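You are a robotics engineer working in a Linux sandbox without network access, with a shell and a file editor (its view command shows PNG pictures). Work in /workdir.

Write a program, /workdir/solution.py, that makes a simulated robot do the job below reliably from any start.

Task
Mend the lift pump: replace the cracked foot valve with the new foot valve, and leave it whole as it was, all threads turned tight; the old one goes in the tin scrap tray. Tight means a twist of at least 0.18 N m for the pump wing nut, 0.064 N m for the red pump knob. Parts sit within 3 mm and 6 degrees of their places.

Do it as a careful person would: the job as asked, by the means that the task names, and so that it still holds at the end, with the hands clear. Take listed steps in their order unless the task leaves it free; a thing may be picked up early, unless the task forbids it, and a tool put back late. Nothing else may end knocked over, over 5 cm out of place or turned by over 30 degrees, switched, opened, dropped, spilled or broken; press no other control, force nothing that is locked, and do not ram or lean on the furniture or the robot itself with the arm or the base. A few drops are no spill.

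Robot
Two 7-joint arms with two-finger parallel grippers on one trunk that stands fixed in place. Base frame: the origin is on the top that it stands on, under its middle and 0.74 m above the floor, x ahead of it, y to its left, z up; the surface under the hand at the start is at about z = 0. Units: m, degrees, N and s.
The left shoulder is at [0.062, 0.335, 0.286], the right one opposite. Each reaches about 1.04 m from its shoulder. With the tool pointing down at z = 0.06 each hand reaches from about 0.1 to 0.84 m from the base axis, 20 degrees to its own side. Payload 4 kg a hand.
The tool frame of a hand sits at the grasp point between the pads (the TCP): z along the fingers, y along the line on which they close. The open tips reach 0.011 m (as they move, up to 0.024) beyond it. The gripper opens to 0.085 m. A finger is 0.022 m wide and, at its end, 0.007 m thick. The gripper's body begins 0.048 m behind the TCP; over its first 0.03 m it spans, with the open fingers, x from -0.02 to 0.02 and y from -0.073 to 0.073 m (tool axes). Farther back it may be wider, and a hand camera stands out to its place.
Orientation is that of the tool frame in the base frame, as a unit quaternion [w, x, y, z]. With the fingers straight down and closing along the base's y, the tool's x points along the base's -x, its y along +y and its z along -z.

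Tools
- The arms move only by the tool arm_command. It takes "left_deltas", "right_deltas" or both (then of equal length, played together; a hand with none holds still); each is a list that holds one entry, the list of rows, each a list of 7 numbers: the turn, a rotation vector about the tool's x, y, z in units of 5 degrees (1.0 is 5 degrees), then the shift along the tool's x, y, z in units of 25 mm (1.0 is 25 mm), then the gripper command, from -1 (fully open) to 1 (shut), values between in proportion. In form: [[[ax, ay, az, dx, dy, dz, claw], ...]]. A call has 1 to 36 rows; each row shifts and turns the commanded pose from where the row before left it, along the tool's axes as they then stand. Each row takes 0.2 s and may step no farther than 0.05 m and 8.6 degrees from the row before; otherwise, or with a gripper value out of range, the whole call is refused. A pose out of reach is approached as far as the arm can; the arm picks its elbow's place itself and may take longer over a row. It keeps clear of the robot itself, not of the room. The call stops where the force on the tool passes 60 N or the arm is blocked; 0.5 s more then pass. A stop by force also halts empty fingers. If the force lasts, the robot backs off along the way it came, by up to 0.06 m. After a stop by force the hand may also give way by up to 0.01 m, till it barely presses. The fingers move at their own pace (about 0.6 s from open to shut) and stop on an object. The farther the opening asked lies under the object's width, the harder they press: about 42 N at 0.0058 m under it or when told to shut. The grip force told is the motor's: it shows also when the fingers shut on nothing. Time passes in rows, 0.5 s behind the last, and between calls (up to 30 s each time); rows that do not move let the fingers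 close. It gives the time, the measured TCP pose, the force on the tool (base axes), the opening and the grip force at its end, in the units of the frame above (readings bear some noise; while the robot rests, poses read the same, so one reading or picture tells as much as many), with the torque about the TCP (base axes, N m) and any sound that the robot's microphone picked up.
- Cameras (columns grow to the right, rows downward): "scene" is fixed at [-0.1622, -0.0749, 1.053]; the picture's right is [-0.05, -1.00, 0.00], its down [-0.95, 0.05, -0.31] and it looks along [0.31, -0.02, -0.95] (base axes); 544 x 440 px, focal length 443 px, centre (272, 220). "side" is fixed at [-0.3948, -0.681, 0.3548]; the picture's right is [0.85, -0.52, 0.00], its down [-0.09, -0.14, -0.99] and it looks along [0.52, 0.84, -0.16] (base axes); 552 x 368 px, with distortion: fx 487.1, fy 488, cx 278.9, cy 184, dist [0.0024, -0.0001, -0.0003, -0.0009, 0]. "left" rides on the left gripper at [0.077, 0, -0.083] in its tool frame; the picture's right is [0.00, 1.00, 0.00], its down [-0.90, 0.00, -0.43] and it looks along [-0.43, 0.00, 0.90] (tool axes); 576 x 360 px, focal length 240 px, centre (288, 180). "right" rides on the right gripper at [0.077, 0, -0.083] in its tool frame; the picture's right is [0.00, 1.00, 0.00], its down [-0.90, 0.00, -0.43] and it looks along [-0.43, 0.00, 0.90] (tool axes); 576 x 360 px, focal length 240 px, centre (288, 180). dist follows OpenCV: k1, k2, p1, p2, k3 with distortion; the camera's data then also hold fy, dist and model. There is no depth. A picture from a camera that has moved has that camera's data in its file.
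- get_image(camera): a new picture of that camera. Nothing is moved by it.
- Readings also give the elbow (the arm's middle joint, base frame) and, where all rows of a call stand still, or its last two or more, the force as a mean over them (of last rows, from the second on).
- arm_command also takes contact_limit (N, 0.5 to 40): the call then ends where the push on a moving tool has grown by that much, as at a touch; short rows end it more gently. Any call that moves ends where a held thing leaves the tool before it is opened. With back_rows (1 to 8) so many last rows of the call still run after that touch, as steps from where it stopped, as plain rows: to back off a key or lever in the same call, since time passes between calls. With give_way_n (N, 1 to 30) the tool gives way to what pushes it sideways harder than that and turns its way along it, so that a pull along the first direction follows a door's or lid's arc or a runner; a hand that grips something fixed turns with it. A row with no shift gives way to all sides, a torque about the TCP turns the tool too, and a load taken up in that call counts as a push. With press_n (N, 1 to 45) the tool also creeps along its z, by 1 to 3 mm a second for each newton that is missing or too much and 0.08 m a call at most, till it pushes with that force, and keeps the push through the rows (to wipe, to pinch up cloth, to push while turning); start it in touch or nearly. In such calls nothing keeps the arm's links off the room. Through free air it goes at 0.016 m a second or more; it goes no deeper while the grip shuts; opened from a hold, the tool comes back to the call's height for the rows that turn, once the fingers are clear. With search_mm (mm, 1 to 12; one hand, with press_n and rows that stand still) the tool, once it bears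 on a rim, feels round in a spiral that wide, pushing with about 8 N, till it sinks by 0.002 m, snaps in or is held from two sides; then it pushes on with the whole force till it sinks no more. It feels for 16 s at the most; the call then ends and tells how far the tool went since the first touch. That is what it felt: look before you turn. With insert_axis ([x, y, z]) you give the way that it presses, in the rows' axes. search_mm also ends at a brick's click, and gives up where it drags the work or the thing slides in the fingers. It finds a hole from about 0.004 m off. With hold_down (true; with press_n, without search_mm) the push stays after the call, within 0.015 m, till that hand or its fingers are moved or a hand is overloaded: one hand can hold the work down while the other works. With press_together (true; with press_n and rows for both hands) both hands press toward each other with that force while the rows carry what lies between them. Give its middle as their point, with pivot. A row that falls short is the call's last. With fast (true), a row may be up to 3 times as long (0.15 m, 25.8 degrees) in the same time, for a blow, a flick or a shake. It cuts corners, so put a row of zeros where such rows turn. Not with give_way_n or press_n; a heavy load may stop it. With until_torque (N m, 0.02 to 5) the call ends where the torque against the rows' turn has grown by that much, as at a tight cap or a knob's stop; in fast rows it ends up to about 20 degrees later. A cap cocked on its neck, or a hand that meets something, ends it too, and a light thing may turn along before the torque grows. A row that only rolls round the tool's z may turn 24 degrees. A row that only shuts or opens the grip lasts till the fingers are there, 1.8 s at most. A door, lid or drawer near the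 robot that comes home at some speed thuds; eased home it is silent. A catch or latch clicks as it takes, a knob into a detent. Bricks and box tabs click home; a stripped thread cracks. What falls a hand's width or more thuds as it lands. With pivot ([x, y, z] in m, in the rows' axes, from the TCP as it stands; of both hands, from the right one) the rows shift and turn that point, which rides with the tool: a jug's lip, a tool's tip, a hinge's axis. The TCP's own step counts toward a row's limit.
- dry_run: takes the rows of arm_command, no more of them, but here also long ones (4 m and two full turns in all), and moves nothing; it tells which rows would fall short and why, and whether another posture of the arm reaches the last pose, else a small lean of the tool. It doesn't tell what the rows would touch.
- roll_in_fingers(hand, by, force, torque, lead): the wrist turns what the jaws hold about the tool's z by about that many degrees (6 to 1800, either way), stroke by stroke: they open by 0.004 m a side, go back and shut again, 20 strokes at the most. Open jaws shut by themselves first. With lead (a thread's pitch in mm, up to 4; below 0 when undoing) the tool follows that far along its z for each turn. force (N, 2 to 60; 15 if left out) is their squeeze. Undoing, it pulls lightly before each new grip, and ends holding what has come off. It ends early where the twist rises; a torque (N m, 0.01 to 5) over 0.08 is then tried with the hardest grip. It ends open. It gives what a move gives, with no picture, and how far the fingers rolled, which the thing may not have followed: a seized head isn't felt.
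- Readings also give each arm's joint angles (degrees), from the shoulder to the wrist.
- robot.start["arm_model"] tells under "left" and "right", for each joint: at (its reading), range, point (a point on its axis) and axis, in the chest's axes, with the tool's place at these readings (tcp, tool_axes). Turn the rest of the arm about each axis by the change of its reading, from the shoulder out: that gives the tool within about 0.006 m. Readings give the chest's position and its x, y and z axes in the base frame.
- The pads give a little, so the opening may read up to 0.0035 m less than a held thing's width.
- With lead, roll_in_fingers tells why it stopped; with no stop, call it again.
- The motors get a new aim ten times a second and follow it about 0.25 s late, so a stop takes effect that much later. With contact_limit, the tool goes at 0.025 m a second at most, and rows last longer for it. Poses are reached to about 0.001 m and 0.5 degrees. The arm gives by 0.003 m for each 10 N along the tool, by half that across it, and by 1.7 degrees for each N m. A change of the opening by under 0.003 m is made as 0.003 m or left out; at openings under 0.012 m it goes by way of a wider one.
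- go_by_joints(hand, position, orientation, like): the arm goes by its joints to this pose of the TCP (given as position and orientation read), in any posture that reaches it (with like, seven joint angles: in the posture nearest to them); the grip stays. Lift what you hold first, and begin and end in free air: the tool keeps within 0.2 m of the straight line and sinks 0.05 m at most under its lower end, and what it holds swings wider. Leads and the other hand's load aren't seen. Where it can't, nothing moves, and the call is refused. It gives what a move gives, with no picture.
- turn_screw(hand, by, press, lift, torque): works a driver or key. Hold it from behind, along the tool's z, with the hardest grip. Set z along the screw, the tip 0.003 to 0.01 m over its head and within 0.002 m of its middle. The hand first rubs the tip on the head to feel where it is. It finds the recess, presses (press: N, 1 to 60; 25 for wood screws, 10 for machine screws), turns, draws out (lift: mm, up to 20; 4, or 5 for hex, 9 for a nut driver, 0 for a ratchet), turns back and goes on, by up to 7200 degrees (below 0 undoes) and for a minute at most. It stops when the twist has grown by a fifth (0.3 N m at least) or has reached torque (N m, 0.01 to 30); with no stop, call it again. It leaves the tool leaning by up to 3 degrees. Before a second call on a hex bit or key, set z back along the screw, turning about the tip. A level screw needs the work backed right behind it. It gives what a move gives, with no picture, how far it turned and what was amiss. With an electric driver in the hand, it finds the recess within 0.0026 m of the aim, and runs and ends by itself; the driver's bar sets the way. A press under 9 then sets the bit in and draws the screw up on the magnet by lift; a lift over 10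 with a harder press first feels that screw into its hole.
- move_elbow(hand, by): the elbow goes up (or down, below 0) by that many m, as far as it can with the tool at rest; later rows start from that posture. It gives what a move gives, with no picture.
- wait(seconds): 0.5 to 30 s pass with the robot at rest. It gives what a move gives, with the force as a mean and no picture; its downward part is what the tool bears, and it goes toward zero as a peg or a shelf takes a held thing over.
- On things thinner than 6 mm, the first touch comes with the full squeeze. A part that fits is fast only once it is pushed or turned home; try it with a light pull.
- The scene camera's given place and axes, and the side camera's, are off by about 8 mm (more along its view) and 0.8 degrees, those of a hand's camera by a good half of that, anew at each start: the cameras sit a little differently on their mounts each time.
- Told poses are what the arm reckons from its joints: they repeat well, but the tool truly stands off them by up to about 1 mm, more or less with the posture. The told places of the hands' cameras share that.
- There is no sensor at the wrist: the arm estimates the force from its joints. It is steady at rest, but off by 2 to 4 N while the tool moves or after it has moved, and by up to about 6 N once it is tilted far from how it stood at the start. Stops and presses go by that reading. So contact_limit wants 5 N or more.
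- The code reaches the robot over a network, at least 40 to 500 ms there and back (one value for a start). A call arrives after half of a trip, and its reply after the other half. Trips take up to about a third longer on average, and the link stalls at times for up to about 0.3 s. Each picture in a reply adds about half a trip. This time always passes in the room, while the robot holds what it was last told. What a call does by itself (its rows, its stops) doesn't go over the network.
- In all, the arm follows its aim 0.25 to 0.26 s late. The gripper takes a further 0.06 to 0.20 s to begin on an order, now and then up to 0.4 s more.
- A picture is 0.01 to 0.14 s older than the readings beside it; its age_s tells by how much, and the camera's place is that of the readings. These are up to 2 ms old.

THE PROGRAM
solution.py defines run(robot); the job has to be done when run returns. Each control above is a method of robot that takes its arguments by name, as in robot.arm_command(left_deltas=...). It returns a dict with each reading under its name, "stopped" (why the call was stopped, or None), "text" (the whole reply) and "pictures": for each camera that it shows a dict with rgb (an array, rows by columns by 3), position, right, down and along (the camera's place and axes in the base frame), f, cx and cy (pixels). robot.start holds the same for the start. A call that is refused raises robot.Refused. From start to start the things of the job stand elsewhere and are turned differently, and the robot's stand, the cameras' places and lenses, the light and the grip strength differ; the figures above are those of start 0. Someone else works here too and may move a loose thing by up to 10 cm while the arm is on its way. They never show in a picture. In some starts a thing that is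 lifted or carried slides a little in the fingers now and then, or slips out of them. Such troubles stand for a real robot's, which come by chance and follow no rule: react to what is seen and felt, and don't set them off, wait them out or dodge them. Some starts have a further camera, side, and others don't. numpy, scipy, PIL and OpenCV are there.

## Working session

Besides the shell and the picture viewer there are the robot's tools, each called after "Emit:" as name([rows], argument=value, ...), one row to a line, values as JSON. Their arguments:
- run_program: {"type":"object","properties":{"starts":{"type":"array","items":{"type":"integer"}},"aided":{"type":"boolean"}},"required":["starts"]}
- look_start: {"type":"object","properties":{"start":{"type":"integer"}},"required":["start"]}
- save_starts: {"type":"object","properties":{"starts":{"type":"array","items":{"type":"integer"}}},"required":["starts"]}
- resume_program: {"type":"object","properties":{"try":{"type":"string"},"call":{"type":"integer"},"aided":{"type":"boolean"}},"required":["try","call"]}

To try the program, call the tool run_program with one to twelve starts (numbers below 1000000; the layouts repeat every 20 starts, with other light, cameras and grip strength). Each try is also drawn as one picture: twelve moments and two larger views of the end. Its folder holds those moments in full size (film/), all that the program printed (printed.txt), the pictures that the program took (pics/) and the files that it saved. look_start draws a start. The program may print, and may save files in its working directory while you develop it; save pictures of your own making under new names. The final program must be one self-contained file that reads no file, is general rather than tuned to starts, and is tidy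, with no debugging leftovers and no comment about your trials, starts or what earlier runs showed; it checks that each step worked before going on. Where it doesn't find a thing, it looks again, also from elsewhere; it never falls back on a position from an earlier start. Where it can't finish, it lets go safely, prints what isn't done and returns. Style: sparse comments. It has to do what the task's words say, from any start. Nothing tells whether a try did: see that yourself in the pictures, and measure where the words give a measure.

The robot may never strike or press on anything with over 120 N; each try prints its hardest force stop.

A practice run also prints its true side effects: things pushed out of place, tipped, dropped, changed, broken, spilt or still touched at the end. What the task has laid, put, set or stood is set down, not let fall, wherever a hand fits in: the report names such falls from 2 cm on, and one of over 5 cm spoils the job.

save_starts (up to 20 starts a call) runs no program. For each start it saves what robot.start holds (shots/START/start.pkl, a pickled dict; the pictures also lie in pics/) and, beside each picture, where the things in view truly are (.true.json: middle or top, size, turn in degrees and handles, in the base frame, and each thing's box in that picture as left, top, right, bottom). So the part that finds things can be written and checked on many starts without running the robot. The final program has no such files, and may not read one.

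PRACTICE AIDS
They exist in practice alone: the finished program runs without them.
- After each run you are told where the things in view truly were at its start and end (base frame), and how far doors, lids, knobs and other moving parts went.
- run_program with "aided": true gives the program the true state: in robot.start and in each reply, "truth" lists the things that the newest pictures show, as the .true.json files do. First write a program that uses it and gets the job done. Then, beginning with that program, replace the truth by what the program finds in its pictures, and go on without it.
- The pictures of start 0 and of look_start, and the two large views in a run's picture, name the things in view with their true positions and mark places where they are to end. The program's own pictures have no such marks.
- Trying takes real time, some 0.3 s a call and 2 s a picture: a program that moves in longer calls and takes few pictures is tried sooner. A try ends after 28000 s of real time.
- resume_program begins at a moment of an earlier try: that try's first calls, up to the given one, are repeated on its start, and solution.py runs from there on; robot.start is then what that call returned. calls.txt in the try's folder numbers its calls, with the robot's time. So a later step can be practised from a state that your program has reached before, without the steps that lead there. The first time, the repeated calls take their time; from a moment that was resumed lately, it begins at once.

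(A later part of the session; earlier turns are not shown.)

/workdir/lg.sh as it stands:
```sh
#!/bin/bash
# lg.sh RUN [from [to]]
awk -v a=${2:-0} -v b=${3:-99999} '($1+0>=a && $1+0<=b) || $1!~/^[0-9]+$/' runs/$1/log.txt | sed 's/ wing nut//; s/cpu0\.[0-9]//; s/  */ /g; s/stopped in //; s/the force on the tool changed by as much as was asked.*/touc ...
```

```bash
cd /workdir; W=135 ./lg.sh 030_start10 166 190 | grep -v "match\|release\|row 1 (.*): touch" | sed 's/| [lr] //'; echo;  W=135 ./lg.sh 030_start23 178 | grep "check_grip\|lower\|insert\|start_thread\|fasten \|stop" | grep -v "row 1 (.*): touch"| sed 's/| [lr] //'
```

```text
166 296s grip first [414. -31. 0.] y-151 t0 ERR [-0. -0. 0.] dy-0.2 (true y-151 t0) g14.8 F[0 0 1] 
170 301s check_grip first [298.7 90.3 171.6] y-156 t0 ERR [-0.3 1.3 -0.4] dy3.7 (true y-160 t0) g14.8 F[ 0 -1 -1] 
172 304s lower -0.0006 first [298.8 90.4 147.4] y-160 t0 ERR [ -0.2 1.4 -24.6] dy0.4 (true y-160 t0) g14.8 F[ 2 0 -1] 
172 304s insert 1.0 first [298.8 90.4 147.4] y-160 t0 ERR [ -0.2 1.4 -24.6] dy0.4 (true y-160 t0) g14.8 F[ 2 0 -1] 
174 308s pull 1.0 first [298.7 89.4 154.1] y131 t0 ERR [ -0.4 0.3 -17.9] dy-69.3 (true y-160 t0) g14.8 F[ 0 0 -2] 
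177 311s check_grip first [298.7 90.1 174.6] y-162 t0 ERR [-0.3 0.1 -0.4] dy0.1 (true y-162 t0) g14.8 F[ 2 -2 -1] 
179 314s lower -0.0003 first [298.4 90. 147.7] y-160 t0 ERR [ -0.6 -0. -27.3] dy2.1 (true y-162 t0) g14.1 F[ 1 0 -1] 
179 314s insert 1.0 first [298.4 90. 147.7] y-160 t0 ERR [ -0.6 -0. -27.3] dy2.1 (true y-162 t0) g14.1 F[ 1 0 -1] 
181 318s pull 1.0 first [298.3 89.3 154.2] y130 t0 ERR [ -0.7 -0.6 -20.8] dy-68.0 (true y-162 t0) g14.1 F[ 1 -1 -1] 
183 322s start_thread RAISED Retry the first does not take the thread
183 322s fasten RAISED Retry the first does not take the thread
187 326s check_grip first [355. -30.2 30.2] y-147 t0 ERR [-0. -0.2 -0.8] dy-19.2 (true y-128 t0) g14.1 F[0 0 0] 
189 330s lower -0.0007 first [354.4 -30.7 -0.7] y-149 t0 ERR [ -0.5 -0.6 -31.7] dy-20.7 (true y-128 t0) g14.1 F[0 0 1] 

180 266s check_grip first [400.3 91.5 171.2] y-161 t0 ERR [ 1.3 0.4 -0.8] dy-1.9 (true y-159 t0) g14.9 F[0 2 1] 
182 268s lower 0.0013 first [399.2 90.6 149.3] y-160 t0 ERR [ 0.1 -0.5 -22.7] dy-1.0 (true y-159 t0) g14.9 F[1 2 2] 
183 286s insert 1.0 first [399.2 90.2 147. ] y-159 t1 ERR [ 0.3 -0.7 -25. ] dy0.1 (true y-159 t0) g14.9 F[2 2 9] 
189 292s start_thread first [398.2 90.8 148. ] y120 t0 ERR [-0.8 0.8 -0. ] dy0.8 (true y119 t0) g34.3 F[3 1 1] 
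206 342s fasten first [398.6 90.6 142. ] y138 t0 ERR [-0.4 0.6 -6. ] dy18.8 (true y119 t0) g0.0 F[1 2 1] 
206 342s == step 10 fasten second
216 354s check_grip second [510.5 90.5 171.5] y-164 t0 ERR [ 1.5 0.5 -0.5] dy-4.2 (true y-160 t0) g14.9 F[2 1 0] 
218 356s lower 0.0022 second [510.4 91.2 150.2] y-160 t0 ERR [ 1.5 1.2 -21.8] dy-0.0 (true y-160 t0) g14.9 F[1 2 2] 
219 364s stop: row 2 (left): it sank and bears again, or is held from two sides
219 364s insert 1.0 second [511.7 90.9 147.5] y-160 t1 ERR [ 2.6 0.9 -24.5] dy0.4 (true y-160 t0) g14.9 F[2 2 0] 
225 371s start_thread second [510.3 90.5 148. ] y130 t0 ERR [-0.7 0.5 -0. ] dy-0.7 (true y131 t0) g33.7 F[2 1 0] 
243 422s fasten second [510.6 90.9 142. ] y143 t0 ERR [-0.4 0.9 -6. ] dy12.3 (true y131 t0) g0.0 F[1 0 2] 
```

```bash
cd /workdir; ls; wc -l src/*; cat src/a_base.py
```

```text
base.py
build.py
col.py
dbg.py
dims.pkl
dims.py
dv.py
e1.py
e2.py
e3.py
ed.py
ev.py
geo.py
hook_topple.py
lay.py
lay2.py
lg.sh
lib0.py
mock.py
mockdev.py
mont.py
old
pics
runs
sh.py
shotlib.py
shots
solution.py
src
start0
summ.py
t1.py
t2.py
t3.py
t4.py
t5.py
t6.py
t7.py
t8.py
t9.py
v
vis.py
  206 src/a_base.py
  221 src/b_parts.py
  234 src/c_eyes.py
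  117 src/d_room.py
  551 src/e_job.py
  154 src/z_dev.py
 1483 total
"""Mends the lift pump: strips it, swaps the foot valve, and builds it up again with its wing nuts tight."""
import copy
import re

import cv2
import numpy as np
from scipy.spatial.transform import Rotation

UP = np.array([0.0, 0.0, 1.0])
DOWN = np.diag([-1.0, 1.0, -1.0])
OPEN, TIP = 0.085, 0.024
UPPER, FORE, WRIST = 0.4208, 0.3143, 0.3095
NEAR, FAR = 0.25, 0.718
SHORT = 'the arm falls short'


class Failed(Exception):
    """A step that cannot be done."""


class Retry(Failed):
    """A step that went wrong and can be begun again."""


def turn(vector):
    return Rotation.from_rotvec(np.radians(vector)).as_matrix()


def turn_of(R):
    return np.degrees(Rotation.from_matrix(R).as_rotvec())


def spun(yaw):
    return turn(UP * yaw)


def upright(yaw, lean=0.0):
    return spun(yaw) @ DOWN @ turn([0, lean, 0])


def heading(deg):
    return np.array([np.cos(np.radians(deg)), np.sin(np.radians(deg)), 0.0])


def bearing(v):
    return float(np.degrees(np.arctan2(v[1], v[0])))


def wrap(deg, span=360.0):
    return (deg + span / 2) % span - span / 2


def at(p, z):
    return np.array([p[0], p[1], z])


def apart(a, b):
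    return float(np.hypot(a[0] - b[0], a[1] - b[1]))


def angle_of(cosine):
    return float(np.degrees(np.arccos(np.clip(cosine, -1, 1))))


def tilt(R):
    return angle_of(R[2, 2])


def yaw_lean(R):
    """Splits an orientation into a turn about the vertical and a following lean."""
    axis = np.cross(UP, R[:, 2])
    lean = axis / max(np.linalg.norm(axis), 1e-9) * tilt(R)
    return bearing((turn(-lean) @ R)[:, 0]), lean


def nearest_on(a, b, p):
    return a + (b - a) * np.clip((p - a) @ (b - a) / max((b - a) @ (b - a), 1e-12), 0, 1)


class Arm:
    """One arm. `aim` is the commanded pose, from which rows are reckoned; `p` and `R` are the measured one."""

    def __init__(self, robot, side):
        self.robot, self.side = robot, side
        self.sign = 1 if side == 'right' else -1
        self.shoulder = np.array([0.062, -0.335 * self.sign, 0.286])
        self.width, self.load, self.folded, self.calibrated = OPEN, None, False, False
        self.note(robot.start)
        self.aim, self.aim_R, self.free_moves, self.rows_done = self.p, self.R, 0, 0

    def note(self, reply):
        w, x, y, z = reply[self.side + '_orientation']
        self.p, self.R = np.array(reply[self.side + '_position'], float), Rotation.from_quat([x, y, z, w]).as_matrix()
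        self.force, self.gap, self.joints, self.elbow = (reply[self.side + key] for key in ('_wrist_force', '_finger_gap', '_joint angles', '_elbow'))
        if self.load:
            self.load.pose = self.load.pose_in(self.p, self.R)
        return reply['stopped']

    @property
    def yaw(self):
        return yaw_lean(self.R @ DOWN)[0]

    def roll(self, p, R):
        """The last joint's angle at this pose, with the elbow straight up."""
        return wrap(180 + self.sign * (yaw_lean(R @ DOWN)[0] - bearing(p - self.shoulder)))

    def posture(self, p, R):
        """The joint angles for this pose with the elbow straight up."""
        wrist = p - WRIST * R[:, 2] - self.shoulder
        far, out = np.linalg.norm(wrist), heading(bearing(wrist))
        upper = angle_of(wrist[2] / far) - angle_of((UPPER**2 + far**2 - FORE**2) / (2 * UPPER * far))
        elbow = 180 - angle_of((UPPER**2 + FORE**2 - far**2) / (2 * UPPER * FORE))
        axis = np.cross(UP, out)
        forearm = turn(axis * (upper + elbow)) @ UP
        bend = np.copysign(angle_of(forearm @ R[:, 2]), np.cross(forearm, R[:, 2]) @ axis)
        return [self.sign * bearing(out), upper, 0, elbow, 0, bend, self.roll(p, R)]

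    def within_reach(self, p, R):
        """The nearest place at this height, on the line from the shoulder, that the arm gets to."""
        wrist = p - WRIST * R[:, 2] - self.shoulder
        level = np.hypot(*wrist[:2])
        return p + heading(bearing(wrist)) * (np.clip(level, NEAR, np.sqrt(max(FAR**2 - wrist[2]**2, NEAR**2))) - level)

    def reaches(self, p, R):
        return apart(self.within_reach(p, R), p) < 1e-6 and abs(self.posture(p, R)[5]) < 113 and abs(self.roll(p, R)) < 160

    def rows(self, stops, step):
        """Rows through the stops (place, orientation, opening), each with the pose that it aims at."""
        p, R, out = self.aim, self.aim_R, []
        for goal, goal_R, width in stops:
            p0, R0, spin = p, R, turn_of(R.T @ goal_R)
            n = max(1, int(np.ceil(max(np.linalg.norm(goal - p) / step, np.linalg.norm(spin) / 8.3) - 0.01)))
            for k in range(1, n + 1):
                shift = np.round(R.T @ (p0 + (goal - p0) * k / n - p), 4)
                twist = np.round(turn_of(R.T @ R0 @ turn(spin * k / n)), 1)
                p, R = p + R @ shift, R @ turn(twist)
                out.append(([*map(float, twist / 5), *map(float, shift / 0.025), float(1 - 2 * width / OPEN)], p, R, width))
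        return out

    def follow(self, stops, step=0.045, rehearse=False, **options):
        """Moves through the stops; returns why the move was cut short, or None."""
        rows = self.rows(stops, step)
        for first in range(0, len(rows), 36):
            part = rows[first:first + 36]
            deltas = {self.side + '_deltas': [[row[0] for row in part]]}
            if rehearse and self.side + ' hand would fall short' in self.robot.dry_run(**deltas):
                return SHORT
            why = self.note(self.robot.arm_command(**deltas, **options))
            last = re.search(r'row (\d+)', why or '')
            n = min(int(last.group(1)), len(part)) if last else len(part)
            line = [self.aim] + [row[1] for row in part]
            _, self.aim, self.aim_R, self.width = part[n - 1]
            self.rows_done = first + n
            if why and "on the row's line" in why:
                near = [nearest_on(line[i - 1], line[i], self.p) for i in range(max(1, n - 3), n + 1)]
                self.aim, self.free_moves = min(near, key=lambda q: np.linalg.norm(q - self.p)), 0
            elif why or 'press_n' in options:
                self.aim, self.aim_R, self.free_moves = self.p, self.R, 0
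            elif np.linalg.norm(self.p - self.aim) > 0.012:
                self.aim, self.aim_R, self.free_moves, why = self.p, self.R, 0, SHORT
            self.mind_load(why)
            if why:
                return why
        return None

    def mind_load(self, why):
        if self.load and (self.gap < 0.002 or 'left the tool' in (why or '')):
            part, self.load = self.load, None
            part.held, part.seen = None, False
            raise Retry('the %s slipped out' % part.name)

    def go(self, p=None, R=None, width=None, **options):
        return self.follow([(self.aim if p is None else p, self.aim_R if R is None else R,
                             self.width if width is None else width)], **options)

    def settle(self):
        """In free air: draws the reckoned aim toward the measured pose, and keeps the elbow up."""
        self.free_moves += 1
        gain = max(1 / self.free_moves, 0.2)
        self.aim, self.aim_R = self.aim + gain * (self.p - self.aim), turn(gain * turn_of(self.R @ self.aim_R.T)) @ self.aim_R
        sag = self.shoulder[2] + UPPER * np.cos(np.radians(self.posture(self.p, self.R)[1])) - self.elbow[2]
        if sag > 0.04:
            self.mind_load(self.note(self.robot.move_elbow(hand=self.side, by=float(sag))))

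    def swing(self, p, R):
        x, y, z, w = map(float, Rotation.from_matrix(R).as_quat())
        why = self.note(self.robot.go_by_joints(hand=self.side, position=[*map(float, p)], orientation=[w, x, y, z],
                                                like=[*map(float, self.posture(p, R))]))
        self.aim, self.aim_R, self.free_moves = (self.p, self.R, 0) if why else (p, R, 4)
        self.mind_load(why)
        if why:
            raise Retry('the arm was stopped: ' + why)

    # The arm folds and unfolds straight ahead of its shoulder, so that the elbow never swings out sideways.
    @property
    def ready(self):
        return at(self.shoulder + [0.33, 0, 0], 0.40), upright(180)

    def fold(self):
        R = upright(180, 65)
        self.swing(at(self.shoulder + [0.14, 0, 0], 0.74) + WRIST * R[:, 2], R)
        self.folded = True

    def unfold(self):
        self.swing(*self.ready)
        self.folded = False
```

```bash
cd /workdir; cat src/b_parts.py src/d_room.py
```

```text
# Sizes of the pump; its frame has x along the studs and the spout towards -y.
STUD, STUD_TOP, SEAT_Z, COVER_Z, PISTON_Z = 0.056, 0.150, 0.030, 0.142, 0.052
PITCH, THREAD = 0.001, 6 * 360
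TRAY_FLOOR = 0.004
GREEN, RED, BRASS, BLACK, PLAIN = range(5)


def box(length, width, low, high, x=0.0, y=0.0):
    return np.array([(x + a * length / 2, y + b * width / 2, z) for a in (-1, 1) for b in (-1, 1) for z in (low, high)])


def turned(*rings, x=0.0, y=0.0):
    return np.array([radius * heading(a) + (x, y, z) for radius, z in rings for a in range(0, 360, 18)])


def tube(radius, *ends):
    ring = turned((radius, 0))[::2]
    return np.vstack([ring[:, order] + end for end in ends for order in ([0, 1, 2], [0, 2, 1], [2, 0, 1])])


def centre_of(points):
    return (points.min(0) + points.max(0)) / 2


class Thing:
    """Convex, coloured shapes in a frame whose origin is the middle of the thing's foot. The first one marks it."""
    rests, turns, held = [(0, 0)], 12, None

    def __init__(self, name, shapes):
        self.name, self.shapes = name, shapes
        self.p, self.R, self.seen = np.zeros(3), np.eye(3), False

    @property
    def pose(self):
        return self.p, self.R

    @pose.setter
    def pose(self, pose):
        self.p, self.R = pose

    @property
    def yaw(self):
        return yaw_lean(self.R)[0]

    @property
    def points(self):
        return np.vstack([points for points, _ in self.shapes])

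    def placed(self, pose=None):
        p, R = pose or self.pose
        return [(p + points @ R.T, colour) for points, colour in self.shapes]

    def bulk(self):
        return [points for points, _ in self.placed()]

    def posed(self, p, R):
        twin = copy.copy(self)
        twin.pose = p, R
        return twin

    def ways(self):
        """Copies of the thing in each of the ways that it can rest."""
        return [self.posed(self.p, turn([lying, 0, 0]) @ spun(rolled)) for lying, rolled in self.rests]


class Stand(Thing):
    def __init__(self):
        studs = [(turned((radius, low), (radius, high), x=x), PLAIN) for x in (STUD, -STUD)
                 for radius, low, high in ((0.006, SEAT_Z, 0.132), (0.003, 0.132, STUD_TOP))]
        super().__init__('pump', [(box(0.143, 0.071, 0.018, SEAT_Z), GREEN), (box(0.197, 0.118, 0, 0.015), RED), *studs])


class Tray(Thing):
    def __init__(self):
        super().__init__('scrap tray', [])

    def bulk(self):
        walls = [box(0.1, 0.003, 0, 0.024, y=y) for y in (0.044, -0.044)] + [box(0.003, 0.09, 0, 0.024, x=x) for x in (0.049, -0.049)]
        return [self.p + points @ self.R.T for points in walls + [box(0.1, 0.09, 0, TRAY_FLOOR)]]


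class Leaflet(Thing):
    """The leaning sheet, known by the places of its coloured drawings."""
    turns = 24

    def __init__(self):
        drawings = [(63, 139, -136, -102, GREEN), (49, 59, -148, -90, RED), (143, 153, -148, -90, RED), (59, 143, -99, -90, RED),
                    (59, 143, -148, -140, RED), (144, 162, -41, -24, RED), (49, 153, -164, -163, PLAIN)]
        super().__init__('leaflet', [(self.patch(*edges), colour) for *edges, colour in drawings])

    @staticmethod
    def patch(left, right, low, high):
        return np.array([(u, 0.589 * v, 132.5 + 0.808 * v) for u in (left, right) for v in (low, high)]) / 1000

    def bulk(self):
        strips = [self.patch(-210, 210, v, v + 41) for v in range(-164, 164, 41)]
        return [self.p + np.vstack([points, points * (1, 1, 0)]) @ self.R.T for points in strips]


LEANS = (0, 4, -4, 10, -10, 18, -18, 26, -26, 34, -34)
STEEPEST = 65


class Part(Thing):
    """A loose part whose place on the pump is `home`.

    Standing, it is gripped across `width` with the fingertips at the height `tips`; lying, at its `waist`.
    `grips` are the tool's headings on it, with a cost each. `play` tells by how many degrees it is seen to tilt and to turn in the fingers.
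    """

    def __init__(self, name, shapes, home):
        super().__init__(name, shapes)
        self.home = np.array(home, float)

    @property
    def stands(self):
        return tilt(self.R) < 8

    @property
    def hover(self):
        """How far above its grip the fingers are clear of it."""
        return max(self.points[:, 2].max() - self.tips + 0.025, 0.05)

    def handy(self, yaw):
        """Whether a tool with this heading has one of the grips in which the part can be fitted."""
        return not self.grips[min(self.grips, key=lambda grip: abs(wrap(yaw - self.yaw - grip)))]

    def at_home(self, stand):
        return self.posed(stand.p + stand.R @ self.home, stand.R)

    def pose_in(self, p, R):
        offset, rotation = self.held
        return p + R @ offset, R @ rotation

    def tool_for(self, p, R):
        """The tool pose that brings the held part to this pose."""
        offset, rotation = self.held
        return p - R @ rotation.T @ offset, R @ rotation.T

    def lean_needed(self, R):
        """The tool's lean that stands the part up if it is gripped with this orientation."""
        x, _, z = R.T @ self.R[:, 2]
        return (np.degrees(np.arctan2(x, -z)) + 150) % 360 - 150

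    def grasps(self):
        """Tool poses that grip the part as it stands or lies, each with a cost."""
        if self.stands:
            tools = [(upright(self.yaw + yaw, lean), abs(np.sin(np.radians(lean))), cost) for yaw, cost in self.grips.items() for lean in LEANS]
            return [(self.p + UP * (self.tips + 0.009 * slant) - TIP * R[:, 2], R, cost) for R, slant, cost in tools]
        axis, floor, found = self.R[:, 2], self.p[2] + (self.points @ self.R[2]).min(), []
        waist = self.p + axis * (self.waist if tilt(self.R) < 140 else self.points[:, 2].max() - self.waist)
        for yaw in (0, 10, -10, 180, 170, -170):
            for lean in (0, 12, -12, 25, -25, 36, -36):
                R = upright(bearing(axis) + 180 + yaw, lean)
                tips = waist + R[:, 2] * self.width / 4
                tips[2] = max(tips[2], floor + 0.0015 + 0.011 * abs(np.sin(np.radians(lean))))
                left = max(self.lean_needed(R) - STEEPEST, -25 - self.lean_needed(R), 0)
                found.append((tips - TIP * R[:, 2], R, left / 2 + max(left - 25, 0) + abs(wrap(yaw, 180)) / 2))
        return found


class Nut(Part):
    tips, waist, width, play = 0.003, 0.0145, 0.0147, (0, 8)
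    grips = {0: 0, 180: 0, 20: 5, -20: 5, 160: 5, -160: 5}
    rests = [(0, 0), (90, 0), (117, 0)]

    def __init__(self, name, x):
        outline = (7.5, 3.2), (17, 8.6), (19, 16), (17.8, 21.5), (10.3, 21.5), (7.5, 10.7)
        wing = np.array([(r, y, z) for r, z in outline for y in (-1.6, 1.6)]) / 1000
        super().__init__(name, [(turned((0.0076, 0), (0.0076, 0.011)), BRASS), (wing, BRASS), (wing * (-1, 1, 1), BRASS)], (x, 0, COVER_Z))
        self.undone = 0.0  # degrees up its thread; None when it is off

    @property
    def opening(self):
        return 0.034 if self.stands else 0.056


class Valve(Part):
    tips, waist, width, opening, play = 0.008, 0.0175, 0.018, 0.045, (0, 0)
    grips = dict.fromkeys(range(0, 360, 15), 0)
    rests = [(0, 0), (112, 0), (180, 0)]

    def __init__(self, name, colour):
        super().__init__(name, [(turned((0.0157, 0), (0.0157, 0.0045)), colour), (turned((0.009, 0.0045), (0.009, 0.022)), colour)], (0, 0, SEAT_Z))


class Barrel(Part):
    tips, waist, width, opening, play = 0.069, 0.08, 0.049, 0.075, (4, 1)
    grips = {35: 0, 145: 0, -35: 8, -145: 8, 0: 8, 180: 8}
    rests = [(0, 0), (90, 60), (90, -60), (90, 180), (180, 0)]

    def __init__(self):
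        bend = (0, -0.0485, 0.058)
        super().__init__('barrel', [(turned((0.024, 0), (0.025, 0.09)), BRASS), (tube(0.0072, (0, -0.025, 0.058), bend), BRASS),
                                    (tube(0.0072, bend, (0, -0.056, 0.043)), BRASS)], (0, 0, SEAT_Z))


class Plunger(Part):
    """The plunger with its knob, and the cover that slides on its rod."""
    tips, waist, width, opening, play = 0.132, 0.146, 0.038, 0.065, (4, 3)
    grips = {90: 0, 270: 0, 45: 4, 135: 4, 225: 4, 315: 4}
    HANGING, FITTED = 0.049, COVER_Z - PISTON_Z

    def __init__(self):
        super().__init__('plunger', [], (0, 0, PISTON_Z))
        self.slide(self.HANGING)

    def slide(self, top, slant=0):
        cover, boss = (points @ turn([0, slant, 0]).T + UP * top for points in (box(0.136, 0.052, -0.01, 0), turned((0.0125, 0), (0.0125, 0.01))))
        self.shapes = [(cover, GREEN), (boss, BRASS), (turned((0.0195, 0), (0.0195, 0.039)), PLAIN), (turned((0.005, top + 0.01), (0.005, 0.127)), PLAIN),
                       (turned((0.012, 0.127), (0.019, 0.14), (0.019, 0.151), (0.013, 0.158)), RED)]
        return self

    def at_home(self, stand):
        return super().at_home(stand).slide(self.FITTED)

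    def ways(self):
        lying = [self.posed(self.p, turn([90, 0, 0])).slide(top) for top in np.linspace(self.HANGING, 0.117, 7)]
        return [self.posed(self.p, np.eye(3)).slide(self.HANGING)] + lying


FAN = np.array([heading(a) for a in range(0, 360, 15)])
BODY = [turned((0.05, 0), (0.05, 0.07)), box(0.18, 0.06, 0, 0.12, x=-0.02), box(0.14, 0.04, 0, 1.0, x=-0.07),
        *[turned((0.065, 0), (0.065, 0.75), x=0.06, y=y) for y in (0.33, -0.33)]]


def hand_balls(width):
    balls = [(0, 0, -0.11, 0.04), (0, 0, -0.17, 0.048), (0, 0, -0.24, 0.048), (0, 0, -0.31, 0.055), (0.085, 0, -0.09, 0.025)]
    for s in (1, -1):
        balls += [(0, s * (width / 2 + 0.004), 0.013, 0.011), (0, s * (width / 2 + 0.008), -0.008, 0.013),
                  (0, s * (width / 3 + 0.026), -0.035, 0.02), (0, s * 0.05, -0.065, 0.022), (0.07, s * 0.025, -0.18, 0.03)]
    return np.array(balls)


class Blocks:
    """Shapes as upright prisms, each given by its top and by how far it extends in the fan's directions."""

    def __init__(self, shapes):
        self.extent = np.array([(points @ FAN.T).max(0) for points in shapes])
        self.top = np.array([points[:, 2].max() for points in shapes])

    def beside(self, points):
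        return ((points @ FAN.T)[:, None] - self.extent).max(2)

    def gaps(self, p, R, widths, load=None):
        """Level and upright gaps between each piece of the hand or its load and each block, and the lowest point."""
        balls = np.vstack([hand_balls(width) for width in widths])
        centres, carried = p + balls[:, :3] @ R.T, load.posed(*load.pose_in(p, R)).bulk() if load else []
        near = np.vstack([centres @ FAN.T - balls[:, 3:]] + [(points @ FAN.T).min(0) for points in carried])
        bottoms = np.append(centres[:, 2] - balls[:, 3], [points[:, 2].min() for points in carried])
        return (near[:, None] - self.extent).max(2), bottoms[:, None] - self.top, bottoms.min()

    def clearance(self, p, R, width):
        level, above, _ = self.gaps(p, R, [width])
        return np.maximum(level, above).min()

    def rise(self, p, R, widths, load=None):
        """How far the tool has to rise from this pose to pass safely over what is under it."""
        level, above, lowest = self.gaps(p, R, widths, load)
        return max(0, 0.02 - above[(level < 0.015) & (self.top < 0.5)].min(initial=1), 0.03 - lowest)


class Room:
    def __init__(self, stand, things):
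        self.stand, self.things = stand, [stand, *things]

    def known(self, without=()):
        return [thing for thing in self.things if thing.seen and thing not in without]

    def blocks(self, without=()):
        return Blocks(BODY + [points for thing in self.known(without) if not thing.held for points in thing.bulk()])

    def holds(self, points, margin=0.0):
        """Whether the points lie on the work table, which is narrowest on the side of the spout."""
        if not self.stand.seen:
            return np.hypot(points[..., 0], points[..., 1]) < 0.9
        q = (points - self.stand.p) @ self.stand.R
        off_body = Blocks(BODY).beside(points.reshape(-1, 3)).min(1).reshape(q.shape[:-1]) > 0
        return (q[..., 1] > margin - 0.35) & (np.abs(q[..., :2]).max(-1) < 0.58 - margin) & off_body

    def floors(self, spot_at):
        """The heights that a thing may rest on, given where it would be at each height."""
        blocks = self.blocks()
        tops = [top for k, top in enumerate(blocks.top) if k >= len(BODY) and blocks.beside(spot_at(top)[None])[0, k] < 0]
        return [0.0, *sorted(tops)[-2:]]

    def route(self, arm, goal, goal_R, width):
        """Stops round the shoulder from the arm's aim to the goal, no higher than what is on the way demands."""
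        ends = []
        for p, R in ((arm.aim, arm.aim_R), (goal, goal_R)):
            az = bearing(p - arm.shoulder)
            ends.append(np.array([apart(p, arm.shoulder), az, az + arm.sign * (arm.roll(p, R) - 180), p[2], *yaw_lean(R @ DOWN)[1]]))
        a, b = ends
        swept = np.hypot(b[0] - a[0], np.radians(b[1] - a[1]) * max(a[0], b[0]))
        n = max(1, int(np.ceil(max(swept / 0.035, np.hypot(b[2] - a[2], np.linalg.norm(b[4:] - a[4:])) / 7.8))))
        blocks, widths, poses, need = self.blocks(), [arm.gap] if arm.load else np.linspace(arm.gap, width, 3), [], []
        for t in np.linspace(0, 1, n + 1):
            r, az, yaw, z, *lean = a + (b - a) * t
            R = turn(lean) @ upright(yaw)
            p = at(arm.shoulder + r * heading(az), z)
            poses.append((p, R))
            need.append(z + blocks.rise(arm.within_reach(p, R), R, widths, arm.load))
        heights = np.minimum(np.maximum.accumulate(need), np.maximum.accumulate(need[::-1])[::-1])
        padded = np.pad(heights, 1, mode='edge')
        heights = np.maximum(heights, np.maximum(padded[:-2], padded[2:]) - 0.015)
        stops = [(arm.within_reach(at(p, z), R), R, width) for (p, R), z in zip(poses, heights)]
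        if heights[0] > a[3] + 0.01:
            stops.insert(0, stops[0])
        if heights[-1] > b[3] + 0.002:
            stops += [stops[-1], (arm.within_reach(goal, goal_R), goal_R, width)]
        return stops

    def free_spot(self, part, arms):
        """The place nearest the pump where the part can stand with room for these arms' hands around it."""
        grid = np.dstack([*np.mgrid[-0.42:0.421:0.015, -0.42:0.421:0.015], np.zeros((57, 57))]).reshape(-1, 3) + self.stand.p
        grid, blocks = grid[self.holds(grid, 0.13)], self.blocks([part])
        room = np.select([np.arange(len(blocks.top)) < len(BODY), blocks.top > 0.06], [0.14, 0.08], 0.06) + (0.04 if part.tips > 0.05 else 0)
        cost = np.linalg.norm(grid - self.stand.p, axis=1) + 10 * np.maximum(room - blocks.beside(grid), 0).max(1) + 10 * np.maximum(0.05 - grid[:, 0], 0)
        for arm in arms:
            cost += 20 * np.maximum(np.abs(np.hypot(*(grid - arm.shoulder)[:, :2].T) - 0.455) - 0.155, 0)
        return grid[np.argmin(cost)]

    def far_spot(self, arm, lean):
        """A place and a tool pose, pointing away from the shoulder, for setting a part down with the hand almost level."""
        blocks, ranked = self.blocks(), []
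        for az in range(-20, 91, 5):
            R = upright(180 + arm.sign * az, lean)
            for r in np.arange(0.3, 0.6, 0.02) + WRIST * np.sin(np.radians(lean)):
                spot = at(arm.shoulder + r * heading(arm.sign * az), 0)
                tool = spot + UP * arm.load.waist
                if self.holds(spot, 0.1) and arm.reaches(tool, R) and arm.reaches(tool + 0.2 * UP, R):
                    free = min(blocks.clearance(tool, R, arm.load.opening), blocks.beside(spot[None]).min() - (0.09 if arm.load.tips > 0.05 else 0.05))
                    ranked.append((r - 10 * min(free, 0.03), len(ranked), free, spot, R))
        if not ranked or min(ranked)[2] < 0:
            raise Failed('there is no room to stand the %s up' % arm.load.name)
        return min(ranked)[3:]
```

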